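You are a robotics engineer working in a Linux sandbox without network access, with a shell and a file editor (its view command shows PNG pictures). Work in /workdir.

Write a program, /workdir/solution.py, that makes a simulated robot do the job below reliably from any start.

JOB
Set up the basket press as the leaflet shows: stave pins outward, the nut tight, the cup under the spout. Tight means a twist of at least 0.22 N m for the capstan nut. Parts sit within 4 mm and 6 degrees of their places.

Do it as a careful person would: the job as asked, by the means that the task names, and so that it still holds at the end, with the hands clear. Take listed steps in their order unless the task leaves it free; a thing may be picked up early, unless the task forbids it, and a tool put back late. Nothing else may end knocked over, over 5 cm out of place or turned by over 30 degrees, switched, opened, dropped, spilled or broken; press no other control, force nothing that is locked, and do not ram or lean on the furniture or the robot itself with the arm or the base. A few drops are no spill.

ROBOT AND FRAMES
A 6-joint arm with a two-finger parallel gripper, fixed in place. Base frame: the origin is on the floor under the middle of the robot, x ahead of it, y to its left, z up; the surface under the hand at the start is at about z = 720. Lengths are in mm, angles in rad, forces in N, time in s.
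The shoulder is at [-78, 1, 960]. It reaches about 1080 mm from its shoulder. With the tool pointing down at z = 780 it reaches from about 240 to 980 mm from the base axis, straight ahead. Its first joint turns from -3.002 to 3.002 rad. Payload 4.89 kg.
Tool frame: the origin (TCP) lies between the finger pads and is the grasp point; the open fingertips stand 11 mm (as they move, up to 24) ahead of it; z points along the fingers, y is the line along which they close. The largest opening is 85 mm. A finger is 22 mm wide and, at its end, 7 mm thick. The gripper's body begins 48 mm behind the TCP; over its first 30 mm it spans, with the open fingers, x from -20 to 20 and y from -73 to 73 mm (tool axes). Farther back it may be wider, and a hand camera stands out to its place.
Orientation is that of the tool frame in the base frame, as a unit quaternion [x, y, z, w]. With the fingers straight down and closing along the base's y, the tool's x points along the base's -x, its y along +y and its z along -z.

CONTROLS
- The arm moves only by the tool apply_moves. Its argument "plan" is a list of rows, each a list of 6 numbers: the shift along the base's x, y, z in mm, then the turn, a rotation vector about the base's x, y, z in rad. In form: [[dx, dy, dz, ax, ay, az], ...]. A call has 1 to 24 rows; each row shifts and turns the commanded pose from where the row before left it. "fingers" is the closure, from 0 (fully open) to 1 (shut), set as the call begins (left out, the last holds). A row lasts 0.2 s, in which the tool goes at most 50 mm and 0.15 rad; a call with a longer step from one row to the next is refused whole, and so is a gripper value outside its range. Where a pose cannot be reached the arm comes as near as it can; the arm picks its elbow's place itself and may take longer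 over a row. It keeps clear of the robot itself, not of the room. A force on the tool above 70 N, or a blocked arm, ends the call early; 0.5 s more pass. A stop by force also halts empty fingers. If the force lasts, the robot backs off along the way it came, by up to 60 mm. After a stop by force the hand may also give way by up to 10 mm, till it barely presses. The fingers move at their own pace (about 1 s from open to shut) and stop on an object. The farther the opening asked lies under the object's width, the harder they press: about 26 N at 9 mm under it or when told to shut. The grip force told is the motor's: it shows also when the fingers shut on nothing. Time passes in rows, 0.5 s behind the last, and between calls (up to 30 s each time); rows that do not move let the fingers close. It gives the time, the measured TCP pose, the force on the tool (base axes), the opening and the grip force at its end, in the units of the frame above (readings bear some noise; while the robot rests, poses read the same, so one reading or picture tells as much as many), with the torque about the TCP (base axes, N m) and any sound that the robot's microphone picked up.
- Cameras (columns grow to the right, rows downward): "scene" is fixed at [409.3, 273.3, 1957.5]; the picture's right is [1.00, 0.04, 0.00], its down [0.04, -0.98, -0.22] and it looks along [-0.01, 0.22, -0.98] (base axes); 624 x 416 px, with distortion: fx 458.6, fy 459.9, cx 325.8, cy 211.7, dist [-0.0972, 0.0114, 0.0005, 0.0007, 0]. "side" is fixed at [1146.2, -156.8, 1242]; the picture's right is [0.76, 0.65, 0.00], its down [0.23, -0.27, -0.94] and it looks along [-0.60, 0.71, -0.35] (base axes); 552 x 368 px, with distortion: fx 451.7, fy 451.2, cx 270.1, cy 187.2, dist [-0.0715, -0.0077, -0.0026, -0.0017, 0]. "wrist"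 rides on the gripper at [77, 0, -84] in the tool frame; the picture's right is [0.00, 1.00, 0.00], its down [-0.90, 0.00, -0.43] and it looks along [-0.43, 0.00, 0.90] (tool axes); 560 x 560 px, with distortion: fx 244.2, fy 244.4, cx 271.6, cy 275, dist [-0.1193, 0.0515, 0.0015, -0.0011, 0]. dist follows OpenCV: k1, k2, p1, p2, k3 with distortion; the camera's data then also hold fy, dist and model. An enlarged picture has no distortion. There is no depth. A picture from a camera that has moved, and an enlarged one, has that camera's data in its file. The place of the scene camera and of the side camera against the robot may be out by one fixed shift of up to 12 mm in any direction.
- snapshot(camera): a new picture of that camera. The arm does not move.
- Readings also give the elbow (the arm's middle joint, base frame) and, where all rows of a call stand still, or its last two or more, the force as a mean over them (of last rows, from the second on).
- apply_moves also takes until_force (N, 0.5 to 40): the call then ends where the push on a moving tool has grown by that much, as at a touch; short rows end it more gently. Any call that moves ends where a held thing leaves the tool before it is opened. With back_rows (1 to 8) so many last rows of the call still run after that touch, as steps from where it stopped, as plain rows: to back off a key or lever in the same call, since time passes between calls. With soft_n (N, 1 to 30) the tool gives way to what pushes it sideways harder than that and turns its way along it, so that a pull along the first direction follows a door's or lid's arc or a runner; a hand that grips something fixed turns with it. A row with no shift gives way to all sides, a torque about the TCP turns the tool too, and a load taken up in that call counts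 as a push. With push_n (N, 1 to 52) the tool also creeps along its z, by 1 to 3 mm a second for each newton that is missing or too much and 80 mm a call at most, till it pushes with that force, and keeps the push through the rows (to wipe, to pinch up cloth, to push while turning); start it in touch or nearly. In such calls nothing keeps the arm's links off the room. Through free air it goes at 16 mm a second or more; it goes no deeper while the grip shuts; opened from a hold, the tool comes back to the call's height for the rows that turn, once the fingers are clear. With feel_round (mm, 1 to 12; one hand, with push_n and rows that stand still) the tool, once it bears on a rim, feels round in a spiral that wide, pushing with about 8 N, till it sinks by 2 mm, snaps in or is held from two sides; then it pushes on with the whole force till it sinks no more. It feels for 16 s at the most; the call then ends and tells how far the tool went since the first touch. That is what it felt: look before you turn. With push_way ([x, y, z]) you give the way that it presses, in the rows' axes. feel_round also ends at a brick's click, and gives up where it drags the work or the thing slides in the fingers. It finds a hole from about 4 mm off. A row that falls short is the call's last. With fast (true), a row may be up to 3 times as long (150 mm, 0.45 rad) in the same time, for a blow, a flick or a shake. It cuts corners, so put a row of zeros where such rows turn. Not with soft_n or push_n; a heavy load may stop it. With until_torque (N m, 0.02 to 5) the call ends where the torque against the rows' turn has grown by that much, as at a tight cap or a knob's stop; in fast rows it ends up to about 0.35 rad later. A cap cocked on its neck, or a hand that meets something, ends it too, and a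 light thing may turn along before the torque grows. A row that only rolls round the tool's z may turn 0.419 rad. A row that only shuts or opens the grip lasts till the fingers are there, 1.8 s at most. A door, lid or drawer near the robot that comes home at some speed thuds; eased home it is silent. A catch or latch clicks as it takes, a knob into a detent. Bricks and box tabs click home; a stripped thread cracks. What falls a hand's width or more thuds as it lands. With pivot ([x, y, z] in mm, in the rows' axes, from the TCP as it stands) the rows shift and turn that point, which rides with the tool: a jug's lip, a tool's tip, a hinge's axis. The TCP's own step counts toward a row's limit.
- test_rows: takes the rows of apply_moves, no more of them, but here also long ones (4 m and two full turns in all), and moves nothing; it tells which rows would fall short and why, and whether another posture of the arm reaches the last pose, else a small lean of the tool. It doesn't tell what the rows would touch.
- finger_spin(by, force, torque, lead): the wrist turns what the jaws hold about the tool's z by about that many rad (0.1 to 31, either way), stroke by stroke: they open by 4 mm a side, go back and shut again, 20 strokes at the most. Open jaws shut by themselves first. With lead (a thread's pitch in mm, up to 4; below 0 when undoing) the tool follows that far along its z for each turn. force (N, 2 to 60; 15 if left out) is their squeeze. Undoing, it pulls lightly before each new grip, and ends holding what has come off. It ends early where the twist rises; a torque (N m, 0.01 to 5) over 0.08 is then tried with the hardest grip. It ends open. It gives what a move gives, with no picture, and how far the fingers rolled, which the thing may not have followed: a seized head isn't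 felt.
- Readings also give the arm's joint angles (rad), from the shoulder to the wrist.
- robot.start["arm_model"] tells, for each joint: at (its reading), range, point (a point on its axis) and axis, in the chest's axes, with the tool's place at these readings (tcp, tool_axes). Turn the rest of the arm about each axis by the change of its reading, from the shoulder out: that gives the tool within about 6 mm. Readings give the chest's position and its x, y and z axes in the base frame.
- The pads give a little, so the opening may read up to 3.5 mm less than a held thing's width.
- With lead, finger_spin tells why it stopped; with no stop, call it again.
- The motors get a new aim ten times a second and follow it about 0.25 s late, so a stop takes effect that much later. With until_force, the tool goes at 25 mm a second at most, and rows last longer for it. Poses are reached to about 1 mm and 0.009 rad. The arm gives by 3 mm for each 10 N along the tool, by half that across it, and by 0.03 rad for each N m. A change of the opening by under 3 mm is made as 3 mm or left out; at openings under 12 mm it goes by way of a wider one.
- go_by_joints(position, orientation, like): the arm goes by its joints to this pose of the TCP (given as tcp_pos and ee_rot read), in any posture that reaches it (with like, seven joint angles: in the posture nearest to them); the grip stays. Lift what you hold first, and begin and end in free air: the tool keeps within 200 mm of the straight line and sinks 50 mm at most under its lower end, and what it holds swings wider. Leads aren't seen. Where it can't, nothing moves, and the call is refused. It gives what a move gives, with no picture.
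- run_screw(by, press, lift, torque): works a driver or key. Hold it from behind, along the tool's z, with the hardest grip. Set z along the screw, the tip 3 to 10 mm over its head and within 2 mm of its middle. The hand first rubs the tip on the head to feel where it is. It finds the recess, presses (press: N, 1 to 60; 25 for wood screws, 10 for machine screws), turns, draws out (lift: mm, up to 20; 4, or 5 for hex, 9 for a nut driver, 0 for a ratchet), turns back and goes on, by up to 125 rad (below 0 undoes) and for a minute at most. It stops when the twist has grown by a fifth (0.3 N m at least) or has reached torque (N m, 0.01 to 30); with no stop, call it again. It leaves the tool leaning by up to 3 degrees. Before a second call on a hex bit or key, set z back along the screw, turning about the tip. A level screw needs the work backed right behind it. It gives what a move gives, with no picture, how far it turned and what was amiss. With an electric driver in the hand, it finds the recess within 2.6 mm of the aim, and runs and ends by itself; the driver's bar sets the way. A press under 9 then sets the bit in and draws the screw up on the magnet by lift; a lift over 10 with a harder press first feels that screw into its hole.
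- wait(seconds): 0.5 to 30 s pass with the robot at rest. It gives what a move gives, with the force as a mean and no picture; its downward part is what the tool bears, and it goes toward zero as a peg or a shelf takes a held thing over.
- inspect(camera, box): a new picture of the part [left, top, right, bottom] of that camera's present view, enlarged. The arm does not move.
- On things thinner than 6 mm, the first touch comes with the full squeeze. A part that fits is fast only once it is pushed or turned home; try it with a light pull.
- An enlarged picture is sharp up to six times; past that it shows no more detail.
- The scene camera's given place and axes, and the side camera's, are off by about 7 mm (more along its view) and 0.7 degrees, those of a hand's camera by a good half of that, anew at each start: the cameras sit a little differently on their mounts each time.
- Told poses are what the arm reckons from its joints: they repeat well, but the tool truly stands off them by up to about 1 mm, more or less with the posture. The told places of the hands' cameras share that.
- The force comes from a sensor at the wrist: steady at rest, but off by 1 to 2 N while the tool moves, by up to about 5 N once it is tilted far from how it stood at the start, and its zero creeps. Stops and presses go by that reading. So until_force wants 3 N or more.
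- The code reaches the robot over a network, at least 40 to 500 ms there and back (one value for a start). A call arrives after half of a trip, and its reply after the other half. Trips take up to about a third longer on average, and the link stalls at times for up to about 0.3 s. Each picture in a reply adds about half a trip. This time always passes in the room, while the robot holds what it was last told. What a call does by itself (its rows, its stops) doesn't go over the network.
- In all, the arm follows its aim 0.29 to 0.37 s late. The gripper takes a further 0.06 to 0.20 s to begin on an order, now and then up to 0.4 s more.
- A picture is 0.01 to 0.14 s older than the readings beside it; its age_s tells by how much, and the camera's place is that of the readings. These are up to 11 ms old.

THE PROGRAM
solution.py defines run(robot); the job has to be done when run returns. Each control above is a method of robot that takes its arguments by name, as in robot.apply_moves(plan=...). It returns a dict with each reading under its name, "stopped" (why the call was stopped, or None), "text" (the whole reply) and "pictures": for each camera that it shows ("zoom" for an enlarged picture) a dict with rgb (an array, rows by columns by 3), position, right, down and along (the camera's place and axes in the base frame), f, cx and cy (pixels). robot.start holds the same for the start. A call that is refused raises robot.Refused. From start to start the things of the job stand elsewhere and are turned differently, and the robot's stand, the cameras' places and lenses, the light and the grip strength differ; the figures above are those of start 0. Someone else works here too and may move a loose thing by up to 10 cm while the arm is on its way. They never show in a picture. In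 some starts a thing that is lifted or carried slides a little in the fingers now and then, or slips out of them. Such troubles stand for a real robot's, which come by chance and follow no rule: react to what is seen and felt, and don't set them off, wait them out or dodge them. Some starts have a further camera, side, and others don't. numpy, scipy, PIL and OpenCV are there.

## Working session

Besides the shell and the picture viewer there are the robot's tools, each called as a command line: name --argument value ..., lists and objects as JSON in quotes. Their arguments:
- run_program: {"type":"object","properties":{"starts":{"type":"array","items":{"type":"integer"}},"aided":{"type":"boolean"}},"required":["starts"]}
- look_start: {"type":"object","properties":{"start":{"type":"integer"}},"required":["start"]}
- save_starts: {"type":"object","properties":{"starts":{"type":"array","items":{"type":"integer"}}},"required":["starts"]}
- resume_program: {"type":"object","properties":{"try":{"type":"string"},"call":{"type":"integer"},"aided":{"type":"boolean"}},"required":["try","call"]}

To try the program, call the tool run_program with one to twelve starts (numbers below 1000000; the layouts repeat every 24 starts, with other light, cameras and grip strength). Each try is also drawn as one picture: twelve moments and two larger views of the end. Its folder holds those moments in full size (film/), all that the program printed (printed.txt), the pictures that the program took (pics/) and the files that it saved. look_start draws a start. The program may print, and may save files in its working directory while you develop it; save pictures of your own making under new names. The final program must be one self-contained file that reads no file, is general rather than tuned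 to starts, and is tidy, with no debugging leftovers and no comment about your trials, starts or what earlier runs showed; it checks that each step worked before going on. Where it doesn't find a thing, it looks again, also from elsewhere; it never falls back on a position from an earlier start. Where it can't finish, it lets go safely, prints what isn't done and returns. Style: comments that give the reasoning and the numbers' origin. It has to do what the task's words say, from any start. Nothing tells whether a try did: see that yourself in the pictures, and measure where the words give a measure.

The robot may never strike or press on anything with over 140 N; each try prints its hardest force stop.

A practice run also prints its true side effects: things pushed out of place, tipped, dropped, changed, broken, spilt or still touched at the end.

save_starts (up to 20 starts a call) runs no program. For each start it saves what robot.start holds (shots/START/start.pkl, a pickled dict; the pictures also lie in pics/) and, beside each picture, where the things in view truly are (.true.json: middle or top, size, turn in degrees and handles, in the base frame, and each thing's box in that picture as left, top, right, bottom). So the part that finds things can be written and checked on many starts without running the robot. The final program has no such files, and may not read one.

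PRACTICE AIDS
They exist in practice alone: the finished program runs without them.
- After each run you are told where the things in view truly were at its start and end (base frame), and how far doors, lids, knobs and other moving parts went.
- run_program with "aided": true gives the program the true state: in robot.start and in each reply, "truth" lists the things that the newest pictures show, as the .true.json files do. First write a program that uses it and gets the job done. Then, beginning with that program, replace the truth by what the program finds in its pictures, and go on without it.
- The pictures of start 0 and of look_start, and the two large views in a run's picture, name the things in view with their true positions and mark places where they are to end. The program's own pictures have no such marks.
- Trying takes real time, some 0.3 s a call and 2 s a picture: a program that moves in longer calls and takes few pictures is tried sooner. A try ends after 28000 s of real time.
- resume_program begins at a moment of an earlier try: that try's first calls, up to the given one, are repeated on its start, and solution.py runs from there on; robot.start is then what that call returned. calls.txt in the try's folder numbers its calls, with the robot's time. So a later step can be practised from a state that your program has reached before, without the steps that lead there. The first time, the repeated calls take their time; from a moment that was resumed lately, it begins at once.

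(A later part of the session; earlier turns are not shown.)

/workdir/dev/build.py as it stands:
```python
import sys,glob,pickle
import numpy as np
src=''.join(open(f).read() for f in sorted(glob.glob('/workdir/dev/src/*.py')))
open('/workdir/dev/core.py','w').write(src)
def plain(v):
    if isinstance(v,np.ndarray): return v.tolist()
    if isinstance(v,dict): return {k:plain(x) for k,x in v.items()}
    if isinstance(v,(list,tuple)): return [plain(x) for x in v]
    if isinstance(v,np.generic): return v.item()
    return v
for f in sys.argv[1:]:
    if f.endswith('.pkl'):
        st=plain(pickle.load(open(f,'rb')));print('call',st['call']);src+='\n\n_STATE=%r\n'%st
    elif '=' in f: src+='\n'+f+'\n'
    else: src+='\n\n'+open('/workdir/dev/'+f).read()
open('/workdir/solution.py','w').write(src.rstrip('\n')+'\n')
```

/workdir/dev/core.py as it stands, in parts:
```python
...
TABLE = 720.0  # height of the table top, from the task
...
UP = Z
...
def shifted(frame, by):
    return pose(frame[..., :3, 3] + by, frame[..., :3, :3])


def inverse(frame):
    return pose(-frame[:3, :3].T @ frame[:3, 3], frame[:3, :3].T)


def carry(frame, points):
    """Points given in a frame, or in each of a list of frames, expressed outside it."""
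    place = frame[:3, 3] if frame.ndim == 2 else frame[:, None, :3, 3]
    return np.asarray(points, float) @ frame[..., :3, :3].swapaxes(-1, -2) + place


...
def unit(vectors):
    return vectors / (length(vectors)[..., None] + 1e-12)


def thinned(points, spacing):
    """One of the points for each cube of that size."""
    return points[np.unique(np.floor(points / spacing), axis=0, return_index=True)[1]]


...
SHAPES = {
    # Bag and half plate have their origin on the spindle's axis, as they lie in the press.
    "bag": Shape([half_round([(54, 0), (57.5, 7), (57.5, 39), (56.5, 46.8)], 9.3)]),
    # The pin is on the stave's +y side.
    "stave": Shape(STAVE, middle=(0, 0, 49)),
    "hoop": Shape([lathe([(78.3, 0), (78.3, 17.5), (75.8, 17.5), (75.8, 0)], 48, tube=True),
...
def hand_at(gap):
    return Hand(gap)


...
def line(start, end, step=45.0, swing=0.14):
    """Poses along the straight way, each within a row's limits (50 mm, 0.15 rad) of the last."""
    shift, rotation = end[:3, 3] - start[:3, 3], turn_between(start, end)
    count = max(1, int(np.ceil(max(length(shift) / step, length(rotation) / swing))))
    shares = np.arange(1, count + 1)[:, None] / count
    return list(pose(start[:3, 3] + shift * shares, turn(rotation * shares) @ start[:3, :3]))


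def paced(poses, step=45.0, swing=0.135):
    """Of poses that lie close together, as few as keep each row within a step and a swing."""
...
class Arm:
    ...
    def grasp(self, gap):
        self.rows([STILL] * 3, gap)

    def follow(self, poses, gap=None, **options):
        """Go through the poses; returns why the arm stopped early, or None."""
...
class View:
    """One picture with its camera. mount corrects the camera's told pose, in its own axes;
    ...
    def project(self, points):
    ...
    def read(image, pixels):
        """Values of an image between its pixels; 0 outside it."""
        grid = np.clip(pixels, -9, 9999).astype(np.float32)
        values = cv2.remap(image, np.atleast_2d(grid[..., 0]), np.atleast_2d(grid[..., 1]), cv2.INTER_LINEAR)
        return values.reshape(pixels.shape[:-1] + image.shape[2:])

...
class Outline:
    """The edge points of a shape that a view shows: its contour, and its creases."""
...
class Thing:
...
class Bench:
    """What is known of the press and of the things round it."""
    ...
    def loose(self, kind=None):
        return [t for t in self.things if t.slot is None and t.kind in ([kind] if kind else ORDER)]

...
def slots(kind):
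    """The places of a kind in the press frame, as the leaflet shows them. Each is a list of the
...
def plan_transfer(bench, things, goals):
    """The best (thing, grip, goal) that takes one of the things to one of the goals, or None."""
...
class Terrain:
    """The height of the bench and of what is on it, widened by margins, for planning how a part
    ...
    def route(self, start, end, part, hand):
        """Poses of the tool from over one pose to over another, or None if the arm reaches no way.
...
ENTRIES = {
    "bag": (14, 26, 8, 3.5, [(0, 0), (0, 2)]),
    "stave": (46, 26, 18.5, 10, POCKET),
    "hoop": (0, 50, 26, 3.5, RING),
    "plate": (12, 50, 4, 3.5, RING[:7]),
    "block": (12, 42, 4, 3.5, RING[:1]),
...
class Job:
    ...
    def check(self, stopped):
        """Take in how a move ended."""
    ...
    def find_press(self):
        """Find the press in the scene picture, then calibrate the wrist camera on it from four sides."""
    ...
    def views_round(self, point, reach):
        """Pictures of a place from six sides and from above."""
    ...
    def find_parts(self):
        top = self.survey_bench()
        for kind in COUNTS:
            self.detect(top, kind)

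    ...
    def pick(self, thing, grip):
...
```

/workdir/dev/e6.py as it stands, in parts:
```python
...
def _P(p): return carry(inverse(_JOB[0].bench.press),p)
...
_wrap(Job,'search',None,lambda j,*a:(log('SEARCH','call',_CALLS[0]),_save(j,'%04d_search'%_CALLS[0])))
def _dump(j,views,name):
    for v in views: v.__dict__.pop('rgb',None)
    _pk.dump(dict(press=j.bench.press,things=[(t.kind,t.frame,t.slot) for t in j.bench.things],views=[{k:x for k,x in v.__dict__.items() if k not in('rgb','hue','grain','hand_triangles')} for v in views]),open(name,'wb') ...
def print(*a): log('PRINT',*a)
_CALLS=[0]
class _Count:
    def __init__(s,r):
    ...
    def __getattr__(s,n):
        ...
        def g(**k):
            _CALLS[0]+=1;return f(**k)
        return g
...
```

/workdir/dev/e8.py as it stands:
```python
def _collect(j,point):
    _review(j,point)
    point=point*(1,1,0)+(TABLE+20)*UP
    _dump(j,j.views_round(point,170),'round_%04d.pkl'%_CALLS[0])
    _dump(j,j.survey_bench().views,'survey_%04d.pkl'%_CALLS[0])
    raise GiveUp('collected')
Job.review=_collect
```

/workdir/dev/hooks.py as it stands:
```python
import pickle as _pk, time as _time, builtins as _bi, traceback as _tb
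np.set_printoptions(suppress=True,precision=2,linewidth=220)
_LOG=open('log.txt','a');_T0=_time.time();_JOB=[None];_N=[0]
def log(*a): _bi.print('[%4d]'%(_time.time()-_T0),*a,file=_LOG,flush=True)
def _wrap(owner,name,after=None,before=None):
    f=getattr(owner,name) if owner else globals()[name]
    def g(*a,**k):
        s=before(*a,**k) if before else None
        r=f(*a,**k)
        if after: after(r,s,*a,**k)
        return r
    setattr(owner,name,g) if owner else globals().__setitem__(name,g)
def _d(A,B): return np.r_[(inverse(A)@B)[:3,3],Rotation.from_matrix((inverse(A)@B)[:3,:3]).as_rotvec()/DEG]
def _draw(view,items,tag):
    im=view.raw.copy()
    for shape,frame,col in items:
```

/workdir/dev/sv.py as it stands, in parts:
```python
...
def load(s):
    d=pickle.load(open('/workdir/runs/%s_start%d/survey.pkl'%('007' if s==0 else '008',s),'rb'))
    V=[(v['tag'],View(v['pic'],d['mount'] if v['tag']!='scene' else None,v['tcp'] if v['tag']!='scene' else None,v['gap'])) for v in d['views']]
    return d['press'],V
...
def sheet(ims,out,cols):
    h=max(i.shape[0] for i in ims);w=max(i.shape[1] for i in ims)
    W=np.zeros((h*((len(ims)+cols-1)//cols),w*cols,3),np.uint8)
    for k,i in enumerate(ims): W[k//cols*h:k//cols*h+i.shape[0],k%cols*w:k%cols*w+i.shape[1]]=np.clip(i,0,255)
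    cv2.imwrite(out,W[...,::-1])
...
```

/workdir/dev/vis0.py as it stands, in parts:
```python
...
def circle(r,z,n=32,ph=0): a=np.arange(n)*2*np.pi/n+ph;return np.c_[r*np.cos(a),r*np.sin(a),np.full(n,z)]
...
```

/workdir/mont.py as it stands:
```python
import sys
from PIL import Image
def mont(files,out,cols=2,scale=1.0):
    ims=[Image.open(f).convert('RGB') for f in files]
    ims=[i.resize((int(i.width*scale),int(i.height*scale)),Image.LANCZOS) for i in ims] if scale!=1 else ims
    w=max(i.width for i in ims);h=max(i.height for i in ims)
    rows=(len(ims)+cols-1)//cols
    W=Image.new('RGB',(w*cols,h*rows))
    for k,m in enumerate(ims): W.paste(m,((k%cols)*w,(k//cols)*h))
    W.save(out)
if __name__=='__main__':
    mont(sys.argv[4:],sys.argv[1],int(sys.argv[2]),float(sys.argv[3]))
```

```bash
cd /workdir/dev; cat >> hooks.py <<'EOF'
        o=Outline(view,shape,frame)
        for q in view.project(carry(frame,o.points)): cv2.circle(im,tuple(np.int32(q*16).tolist()),12,col,-1,cv2.LINE_AA,4)
    _N[0]+=1;cv2.imwrite('v%03d_%s.jpg'%(_N[0],tag),im[...,::-1]);return 'v%03d'%_N[0]
EOF
cat hooks.py | tail -8 | cut -c1-100
cat > lint.py <<'EOF'
# undefined globals / attributes that no class defines
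import ast,sys,builtins,symtable
src=open(sys.argv[1] if len(sys.argv)>1 else '/workdir/solution.py').read();tree=ast.parse(src)
top=symtable.symtable(src,'s','exec');defined={s.get_name() for s in top.get_symbols() if s.is_assigned() or s.is_imported() or s.is_namespace()}
used=set()
def walk(t):
    for s in t.get_symbols():
        if s.is_global() and s.is_referenced():
            used.add(s.get_name())
            if s.get_name() not in defined and not hasattr(builtins,s.get_name()): print('undefined',s.get_name(),'in',t.get_name())
        if t.get_type()=='function' and s.is_local() and not s.is_referenced() and s.get_name() not in('_','self') and not s.get_name().startswith('.') and not any(s.get_name() in [x.get_name() for x in c.get_symbols()] for c in t.get_children()): print('unused local',s.get_name(),'in',t.get_name())
    for c in t.get_children(): walk(c)
walk(top)
print('unused globals',sorted(n for n in defined-used if not n.startswith('_') and n!='run'))
attrs={n.attr for n in ast.walk(tree) if isinstance(n,ast.Attribute) and isinstance(n.ctx,ast.Store)}|{n.name for n in ast.walk(tree) if isinstance(n,ast.FunctionDef)}|{t.id for c in ast.walk(tree) if isinstance(c,ast.ClassDef) for n in c.body if isinstance(n,ast.Assign) for t in n.targets if isinstance(t,ast.Name)}
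loads={n.attr for n in ast.walk(tree) if isinstance(n,ast.Attribute) and isinstance(n.ctx,ast.Load)}
for n in ast.walk(tree):
    if isinstance(n,ast.Attribute) and isinstance(n.ctx,ast.Load) and n.attr not in attrs and ast.unparse(n.value).split('.')[-1] in('self','arm','bench','eyes','thing','grip','view','load','shape'): print('no attr',ast.unparse(n),n.lineno)
print('unused methods',sorted(f.name for c in ast.walk(tree) if isinstance(c,ast.ClassDef) for f in c.body if isinstance(f,ast.FunctionDef) and f.name not in loads and f.name!='__init__'))
print('long lines',[i+1 for i,l in enumerate(src.split('\n')) if len(l)>125][:40])
EOF
python3 build.py hooks.py e6.py e8.py; python3 lint.py core.py
```

```text
    setattr(owner,name,g) if owner else globals().__setitem__(name,g)
def _d(A,B): return np.r_[(inverse(A)@B)[:3,3],Rotation.from_matrix((inverse(A)@B)[:3,:3]).as_rotvec
def _draw(view,items,tag):
    im=view.raw.copy()
    for shape,frame,col in items:
        o=Outline(view,shape,frame)
        for q in view.project(carry(frame,o.points)): cv2.circle(im,tuple(np.int32(q*16).tolist()),1
    _N[0]+=1;cv2.imwrite('v%03d_%s.jpg'%(_N[0],tag),im[...,::-1]);return 'v%03d'%_N[0]
unused local angles in lathe
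unused local x0 in box
unused local x1 in box
unused local y0 in box
unused local y1 in box
unused local outlines in __init__
unused local side in __init__
unused local width in __init__
unused local reach in refine
unused local v in lambda
unused local image in tints
unused local doubled in slid
unused local field in slid
unused local doubt in slid
unused local left_out in solids
unused local kind in loose
unused local cost in grips
unused local fits in grips
unused local local in grips
unused local x in slots
unused local spots in plan_aside
unused local columns in survey_bench
unused local grid in survey_bench
unused local point in review
unused globals ['ALONG_X', 'Job', 'NUT_ARM', 'ndimage']
no attr self.__dict__ 499
unused methods ['find_parts', 'find_press', 'views_round', 'work']
long lines [983, 1042, 1283, 1286, 1341, 1388, 1495, 1498, 1560, 1623]
```

run_program --starts '[0]'

```text
start 0: the program ran to its end; ended at 232 s after 143 calls; force stops 0; side effects: none; picture: runs/015_start0/film.png
truly, at the start (base frame, mm): press stave middle [252.0, 820.0, 769.0], turned 85.0 degrees; press stave middle [357.0, 455.0, 769.0], turned 23.0 degrees; press stave middle [286.0, 585.0, 769.0], turned -53.0 degrees; press stave middle [115.0, 783.0, 769.0], turned 106.0 degrees; press stave middle [430.0, 769.0, 769.0], turned 69.0 degrees; press stave middle [48.0, 440.0, 769.0], turned 17.0 degrees; press stave middle [289.0, 652.0, 769.0], turned 57.0 degrees; press stave middle [302.0, 748.0, 769.0], turned 33.0 degrees; press stave middle [222.0, 639.0, 769.0], turned -25.0 degrees; press stave middle [142.0, 640.0, 769.0], turned 53.0 degrees; steel hoop middle [831.0, 629.0, 729.0], turned 85.0 degrees; pulp bag middle [-39.0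, 493.0, 745.0], turned 61.0 degrees; half plate middle [675.0, 417.0, 734.0], turned -126.0 degrees; pressing block middle [514.0, 406.0, 735.0], turned 93.0 degrees; pulp bag middle [236.0, 480.0, 745.0], turned 154.0 degrees; half plate middle [808.0, 442.0, 734.0], turned -12.0 degrees
truly, at the end (base frame, mm): press stave middle [252.0, 820.0, 769.0], turned 85.0 degrees; press stave middle [357.0, 455.0, 769.0], turned 23.0 degrees; press stave middle [286.0, 585.0, 769.0], turned -53.0 degrees; press stave middle [115.0, 783.0, 769.0], turned 106.0 degrees; press stave middle [430.0, 769.0, 769.0], turned 69.0 degrees; press stave middle [48.0, 440.0, 769.0], turned 17.0 degrees; press stave middle [289.0, 652.0, 769.0], turned 57.0 degrees; press stave middle [302.0, 748.0, 769.0], turned 33.0 degrees; press stave middle [222.0, 639.0, 769.0], turned -25.0 degrees; press stave middle [142.0, 640.0, 769.0], turned 53.0 degrees; steel hoop middle [831.0, 629.0, 729.0], turned 85.0 degrees; pulp bag middle [428.0, 643.0, 835.0], turned 1.0 degrees; half plate middle [675.0, 417.0, 734.0], turned -126.0 degrees; pressing block middle [514.0, 406.0, 735.0], turned 93.0 degrees; pulp bag middle [191.0, 422.0, 745.0], turned 159.0 degrees; half plate middle [808.0, 442.0, 734.0], turned -12.0 degrees
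```

```bash
cd /workdir; cat runs/015_start0/log.txt | cut -c1-220; ls runs/015_start0
```

```text
[  17] press 0.7108575676815025 [430.33 610.79 720.  ] 0.0016864159518695414
[  87] found {} 23
[  87] STEP bag call 53 t 67.5
[  93] PICK bag [-469.95 -116.38   23.4 ] tilt 0 lean 15 pad [20.78 33.1  34.9 ] w 47.6 63.6 call 53
[ 113]    fit bag moved [ 0.86  0.85  0.   -0.    0.   -0.29] score 0.64 v001
[ 118]      rows t=112 3 0 {} -> [-458.19  -94.12   46.2 ] F [ 0.86 -0.08  2.02] T [-0.16, 0.22, 0.0] gap 47.3 
[ 121]   INSERT [-0.  0. 90.] 0 call 62
[ 130]    load SLID [-0.48  2.03 -0.01  0.01 -0.   -0.88] v002
[ 138]    load ok [ 0.38  0.02  0.1  -0.2  -0.    0.7 ] v003
[ 140]    press [0.24 0.19 0.59]
[ 142]    lower 9.5 F [ 1.4  1.  -1.4]
[ 144]      rows t=133 8 None {'until_force': 4} -> [ 23.82  30.67 136.5 ] F [1.5 0.6 0. ] T [-0.04, 0.12, 0.05] gap 47.3 stopped in row 8: touch
[ 144]    lower -0.1 F [1.5 0.6 0. ]
[ 148]    fit bag moved [-1.31 -0.   -0.   -0.    0.    0.96] score 0.66 v004
[ 148] STEP bag call 77 t 137.4
[ 152] PICK bag [-193.63 -129.89   23.4 ] tilt 0 lean 15 pad [-20.78  33.1   34.9 ] w 47.6 63.6 call 77
[ 157]    fit bag moved [-0.86  0.09  0.    0.    0.   -0.5 ] score 0.72 v005
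[ 163]      rows t=153 3 0 {} -> [-171.37 -140.4    46.  ] F [ 1.03  0.43 -0.07] T [-0.04, 0.13, 0.03] gap 0.0 
[ 166] PRINT Trying again: the fingers closed to 0.0 mm on the bag.
[ 166] REVIEW [-193.15 -130.21   23.4 ] call 86
[ 233] GAVE UP collected
calls.txt
film
film.png
log.txt
pics
printed.txt
round_0101.pkl
solution.py
state_0053_bag.pkl
state_0077_bag.pkl
state_0086_review.pkl
survey_0143.pkl
v001_bag.jpg
v002_held.jpg
v003_held.jpg
v004_bag.jpg
v005_bag.jpg
```

```bash
cd /workdir/dev; python3 - <<'EOF'
s=open('e6.py').read()
s=s.replace("_CALLS[0]+=1;return f(**k)","_CALLS[0]+=1;r=f(**k)\n            for t in r.get('truth') or []: _TRUTH.append(t)\n            return r")
s=s.replace("_CALLS=[0]\n","_CALLS=[0];_TRUTH=[]\n")
s=s.replace("def _dump(j,views,name):\n    for v in views: v.__dict__.pop('rgb',None)\n    _pk.dump(dict(","def _dump(j,views,name,**more):\n    _pk.dump(dict(more,truth=list(_TRUTH),")
open('e6.py','w').write(s)
EOF
cat > e9.py <<'EOF'
def run(robot):
    j=Job(_Count(robot));a=j.arm
    rng=np.random.default_rng(int(abs(a.tcp[0,3]*10)))
    try:
        j.find_press();j.find_parts();b=j.bench
        for kind in ['stave','bag','stave','stave','plate','stave','block','disc','stave','nut','cup','hoop']:
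          try:
            j.doubts=[]
            things=b.loose(kind);ss=slots(kind);goals=[b.press@s for s in ss[rng.integers(len(ss))]]
            plan=things and plan_transfer(b,things,goals)
            if not plan: log('no plan',kind);continue
            t,g,goal=plan;j.pick(t,g)
            o,h=ENTRIES[kind][:2];gate=shifted(goal,o*unit((carry(goal,t.shape.middle)-b.press[:3,3])*(1,1,0))+h*UP)
            part=carry(j.held,np.r_[t.shape.hull,thinned(t.shape.cloud,8.0)])
            way=Terrain(b,t).route(a.tcp,gate@inverse(j.held),part,hand_at(round(a.gap)).skin)
            way=line(a.tcp,way[0],20)+way[:1]+paced(way,25)
            n=int(rng.integers(2,len(way))) if rng.random()<0.6 else len(way)-int(rng.integers(1,5))
            j.check(a.follow(way[:n]));at=t.frame;_TRUTH.clear()
            j.load=None;b.things.remove(t)
            a.follow(way[n:n+2],g.wide)
            point=carry(at,t.shape.middle);log('DROP',kind,_P(point),'low %.0f'%(carry(at,t.shape.hull)[:,2].min()-TABLE))
            point=point*(1,1,0)+(TABLE+30)*UP
            _dump(j,j.views_round(point,170),'drop_%04d_%s.pkl'%(_CALLS[0],kind),kind=kind,at=at)
          except Trouble as e:
            log('trouble',e)
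            if j.load: a.grasp(j.grip.wide);b.things.remove(j.load);j.load=None
    except Exception: log(_tb.format_exc())
EOF
python3 build.py hooks.py e6.py e9.py
```

```text
(no output)
```

run_program --starts '[1,3,6,7,8]' --aided true

```text
start 1: the program ran to its end; ended at 113 s after 62 calls; force stops 0; side effects: bp stave6 is still touched; picture: runs/016_start1/film.png
truly, at the start (base frame, mm): press stave middle [89.0, 603.0, 769.0], turned -135.0 degrees; press stave middle [-210.0, 740.0, 769.0], turned -179.0 degrees; press stave middle [336.0, 867.0, 769.0], turned -129.0 degrees; press stave middle [-48.0, 587.0, 769.0], turned -82.0 degrees; press stave middle [225.0, 501.0, 769.0], turned -5.0 degrees; press stave middle [-162.0, 879.0, 769.0], turned -11.0 degrees; press stave middle [-202.0, 675.0, 769.0], turned -44.0 degrees; press stave middle [142.0, 896.0, 769.0], turned -141.0 degrees; press stave middle [183.0, 629.0, 769.0], turned -4.0 degrees; press stave middle [474.0, 877.0, 769.0], turned -179.0 degrees; steel hoop middle [740.0, 730.0, 729.0], turned 178.0 degrees; pulp bag middle [181.0, 716.0, 745.0], turned -92.0 degrees; half plate middle [568.0, 544.0, 734.0], turned 166.0 degrees; pressing block middle [54.0, 513.0, 735.0], turned -113.0 degrees; pulp bag middle [239.0, 564.0, 745.0], turned 170.0 degrees; half plate middle [776.0, 574.0, 734.0], turned -7.0 degrees
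truly, at the end (base frame, mm): press stave middle [89.0, 603.0, 769.0], turned -135.0 degrees; press stave middle [-210.0, 740.0, 769.0], turned -179.0 degrees; press stave middle [336.0, 867.0, 769.0], turned -129.0 degrees; press stave middle [-48.0, 587.0, 769.0], turned -82.0 degrees; press stave middle [225.0, 501.0, 769.0], turned -5.0 degrees; press stave middle [-162.0, 879.0, 769.0], turned -11.0 degrees; press stave middle [-202.0, 675.0, 777.0], turned -44.0 degrees; press stave middle [142.0, 896.0, 769.0], turned -141.0 degrees; press stave middle [183.0, 629.0, 769.0], turned -4.0 degrees; press stave middle [474.0, 877.0, 769.0], turned -179.0 degrees; steel hoop middle [740.0, 730.0, 729.0], turned 178.0 degrees; pulp bag middle [181.0, 716.0, 745.0], turned -92.0 degrees; half plate middle [568.0, 544.0, 734.0], turned 166.0 degrees; pressing block middle [54.0, 513.0, 735.0], turned -113.0 degrees; pulp bag middle [239.0, 564.0, 745.0], turned 170.0 degrees; half plate middle [776.0, 574.0, 734.0], turned -7.0 degrees

start 3: the program ran to its end; ended at 752 s after 333 calls; force stops 0; side effects: bp cup is still touched; picture: runs/016_start3/film.png
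truly, at the start (base frame, mm): press stave middle [438.0, 362.0, 769.0], turned -51.0 degrees; press stave middle [514.0, 41.0, 769.0], turned -39.0 degrees; press stave middle [570.0, 169.0, 769.0], turned 147.0 degrees; press stave middle [726.0, 229.0, 769.0], turned -57.0 degrees; press stave middle [824.0, 251.0, 769.0], turned -25.0 degrees; press stave middle [612.0, 136.0, 769.0], turned 160.0 degrees; press stave middle [629.0, 505.0, 769.0], turned 146.0 degrees; press stave middle [810.0, 339.0, 769.0], turned 159.0 degrees; press stave middle [394.0, 422.0, 769.0], turned 30.0 degrees; press stave middle [748.0, 299.0, 769.0], turned -100.0 degrees; steel hoop middle [1036.0, -90.0, 729.0], turned 126.0 degrees; pulp bag middle [411.0, 262.0, 745.0], turned 65.0 degrees; half plate middle [814.0, -173.0, 734.0], turned -39.0 degrees; pressing block middle [584.0, 44.0, 735.0], turned -47.0 degrees; pulp bag middle [501.0, 148.0, 745.0], turned -54.0 degrees; half plate middle [953.0, -297.0, 734.0], turned -69.0 degrees
truly, at the end (base frame, mm): press stave middle [855.0, 220.0, 742.0], turned -85.0 degrees; press stave middle [514.0, 41.0, 769.0], turned -39.0 degrees; press stave middle [638.0, 183.0, 728.0], turned 128.0 degrees; press stave middle [888.0, 207.0, 727.0], turned -38.0 degrees; press stave middle [847.0, 273.0, 727.0], turned -42.0 degrees; press stave middle [539.0, 121.0, 728.0], turned -28.0 degrees; press stave middle [648.0, 441.0, 738.0], turned -84.0 degrees; press stave middle [882.0, 374.0, 727.0], turned -86.0 degrees; press stave middle [394.0, 422.0, 769.0], turned 30.0 degrees; press stave middle [750.0, 332.0, 737.0], turned 161.0 degrees; steel hoop middle [1036.0, -90.0, 729.0], turned 126.0 degrees; pulp bag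 middle [411.0, 262.0, 745.0], turned 65.0 degrees; half plate middle [814.0, -173.0, 734.0], turned -39.0 degrees; pressing block middle [609.0, 33.0, 733.0], turned -129.0 degrees; pulp bag middle [708.0, 63.0, 835.0], turned 117.0 degrees; half plate middle [927.0, -135.0, 734.0], turned 76.0 degrees

start 6: the program ran to its end; ended at 723 s after 355 calls; force stops 0; side effects: none; picture: runs/016_start6/film.png
truly, at the start (base frame, mm): press stave middle [495.0, 447.0, 769.0], turned 101.0 degrees; press stave middle [547.0, 163.0, 769.0], turned 126.0 degrees; press stave middle [707.0, 183.0, 769.0], turned 2.0 degrees; press stave middle [604.0, -175.0, 769.0], turned 176.0 degrees; press stave middle [798.0, 119.0, 769.0], turned -140.0 degrees; press stave middle [405.0, 443.0, 769.0], turned 41.0 degrees; press stave middle [345.0, 78.0, 769.0], turned 11.0 degrees; press stave middle [795.0, 33.0, 769.0], turned 157.0 degrees; press stave middle [614.0, 134.0, 769.0], turned 17.0 degrees; press stave middle [523.0, 496.0, 769.0], turned 144.0 degrees; steel hoop middle [980.0, -205.0, 729.0], turned -87.0 degrees; pulp bag middle [289.0, 242.0, 745.0], turned -61.0 degrees; half plate middle [735.0, -323.0, 734.0], turned -43.0 degrees; pressing block middle [510.0, -95.0, 735.0], turned -72.0 degrees; pulp bag middle [426.0, 28.0, 745.0], turned 78.0 degrees; half plate middle [883.0, -368.0, 734.0], turned 121.0 degrees
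truly, at the end (base frame, mm): press stave middle [524.0, 370.0, 737.0], turned -170.0 degrees; press stave middle [763.0, 167.0, 737.0], turned -43.0 degrees; press stave middle [644.0, 177.0, 729.0], turned 23.0 degrees; press stave middle [604.0, -175.0, 769.0], turned 176.0 degrees; press stave middle [752.0, 104.0, 728.0], turned 109.0 degrees; press stave middle [722.0, 207.0, 728.0], turned -124.0 degrees; press stave middle [345.0, 78.0, 769.0], turned 11.0 degrees; press stave middle [831.0, 76.0, 728.0], turned 143.0 degrees; press stave middle [479.0, 17.0, 727.0], turned 152.0 degrees; press stave middle [523.0, 496.0, 769.0], turned 144.0 degrees; steel hoop middle [707.0, 18.0, 836.0], turned 127.0 degrees; pulp bag middle [683.0, 22.0, 835.0], turned -42.0 degrees; half plate middle [814.0, 72.0, 744.0], turned -17.0 degrees; pressing block middle [592.0, 2.0, 825.0], turned 11.0 degrees; pulp bag middle [426.0, 28.0, 745.0], turned 78.0 degrees; half plate middle [883.0, -368.0, 734.0], turned 121.0 degrees

start 7: the program ran to its end; ended at 690 s after 322 calls; force stops 0; side effects: bp hoop is still touched; picture: runs/016_start7/film.png
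truly, at the start (base frame, mm): press stave middle [664.0, -6.0, 769.0], turned -133.0 degrees; press stave middle [739.0, -242.0, 769.0], turned 119.0 degrees; press stave middle [867.0, 26.0, 769.0], turned -138.0 degrees; press stave middle [715.0, -86.0, 769.0], turned -67.0 degrees; press stave middle [733.0, -457.0, 769.0], turned -24.0 degrees; press stave middle [984.0, 35.0, 769.0], turned -85.0 degrees; press stave middle [1003.0, -239.0, 769.0], turned 7.0 degrees; press stave middle [785.0, -379.0, 769.0], turned -37.0 degrees; press stave middle [671.0, -164.0, 769.0], turned -71.0 degrees; press stave middle [1081.0, -235.0, 769.0], turned -121.0 degrees; steel hoop middle [265.0, -668.0, 729.0], turned 31.0 degrees; pulp bag middle [825.0, 147.0, 745.0], turned -142.0 degrees; half plate middle [310.0, -426.0, 734.0], turned -161.0 degrees; pressing block middle [496.0, -179.0, 735.0], turned 9.0 degrees; pulp bag middle [584.0, -105.0, 745.0], turned -173.0 degrees; half plate middle [163.0, -509.0, 734.0], turned -11.0 degrees
truly, at the end (base frame, mm): press stave middle [438.0, -400.0, 731.0], turned 173.0 degrees; press stave middle [704.0, -181.0, 728.0], turned -155.0 degrees; press stave middle [867.0, 26.0, 769.0], turned -138.0 degrees; press stave middle [738.0, -28.0, 728.0], turned 124.0 degrees; press stave middle [609.0, -118.0, 727.0], turned 106.0 degrees; press stave middle [984.0, 35.0, 769.0], turned -85.0 degrees; press stave middle [1003.0, -239.0, 769.0], turned 7.0 degrees; press stave middle [785.0, -379.0, 769.0], turned -37.0 degrees; press stave middle [751.0, -433.0, 728.0], turned 87.0 degrees; press stave middle [1081.0, -235.0, 769.0], turned -121.0 degrees; steel hoop middle [265.0, -668.0, 729.0], turned 31.0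 degrees; pulp bag middle [825.0, 147.0, 745.0], turned -142.0 degrees; half plate middle [598.0, -279.0, 824.0], turned 37.0 degrees; pressing block middle [496.0, -179.0, 735.0], turned 9.0 degrees; pulp bag middle [679.0, -340.0, 835.0], turned -147.0 degrees; half plate middle [163.0, -509.0, 734.0], turned -11.0 degrees

start 8: the program ran to its end; ended at 681 s after 336 calls; force stops 0; side effects: none; picture: runs/016_start8/film.png
truly, at the start (base frame, mm): press stave middle [699.0, -52.0, 769.0], turned 125.0 degrees; press stave middle [706.0, -212.0, 769.0], turned -72.0 degrees; press stave middle [658.0, -204.0, 769.0], turned -76.0 degrees; press stave middle [419.0, -1.0, 769.0], turned -12.0 degrees; press stave middle [361.0, 31.0, 769.0], turned -2.0 degrees; press stave middle [854.0, 10.0, 769.0], turned -166.0 degrees; press stave middle [507.0, -183.0, 769.0], turned 154.0 degrees; press stave middle [562.0, -193.0, 769.0], turned 152.0 degrees; press stave middle [367.0, 108.0, 769.0], turned -130.0 degrees; press stave middle [717.0, -326.0, 769.0], turned -26.0 degrees; steel hoop middle [651.0, -681.0, 729.0], turned 92.0 degrees; pulp bag middle [549.0, 212.0, 745.0], turned -26.0 degrees; half plate middle [451.0, -627.0, 734.0], turned 142.0 degrees; pressing block middle [396.0, -469.0, 735.0], turned -83.0 degrees; pulp bag middle [388.0, -154.0, 745.0], turned 104.0 degrees; half plate middle [467.0, -837.0, 734.0], turned 47.0 degrees
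truly, at the end (base frame, mm): press stave middle [432.0, -127.0, 727.0], turned 16.0 degrees; press stave middle [706.0, -212.0, 769.0], turned -72.0 degrees; press stave middle [658.0, -204.0, 769.0], turned -76.0 degrees; press stave middle [419.0, -1.0, 769.0], turned -12.0 degrees; press stave middle [361.0, 31.0, 769.0], turned -2.0 degrees; press stave middle [854.0, 10.0, 769.0], turned -166.0 degrees; press stave middle [547.0, -200.0, 733.0], turned 83.0 degrees; press stave middle [554.0, -226.0, 769.0], turned 173.0 degrees; press stave middle [443.0, -238.0, 734.0], turned 0.0 degrees; press stave middle [687.0, -330.0, 728.0], turned 168.0 degrees; steel hoop middle [713.0, -343.0, 774.0], turned 95.0 degrees; pulp bag middle [562.0, -175.0, 753.0], turned -7.0 degrees; half plate middle [511.0, -332.0, 824.0], turned 71.0 degrees; pressing block middle [420.0, -458.0, 741.0], turned -74.0 degrees; pulp bag middle [388.0, -154.0, 745.0], turned 104.0 degrees; half plate middle [467.0, -837.0, 734.0], turned 47.0 degrees
```

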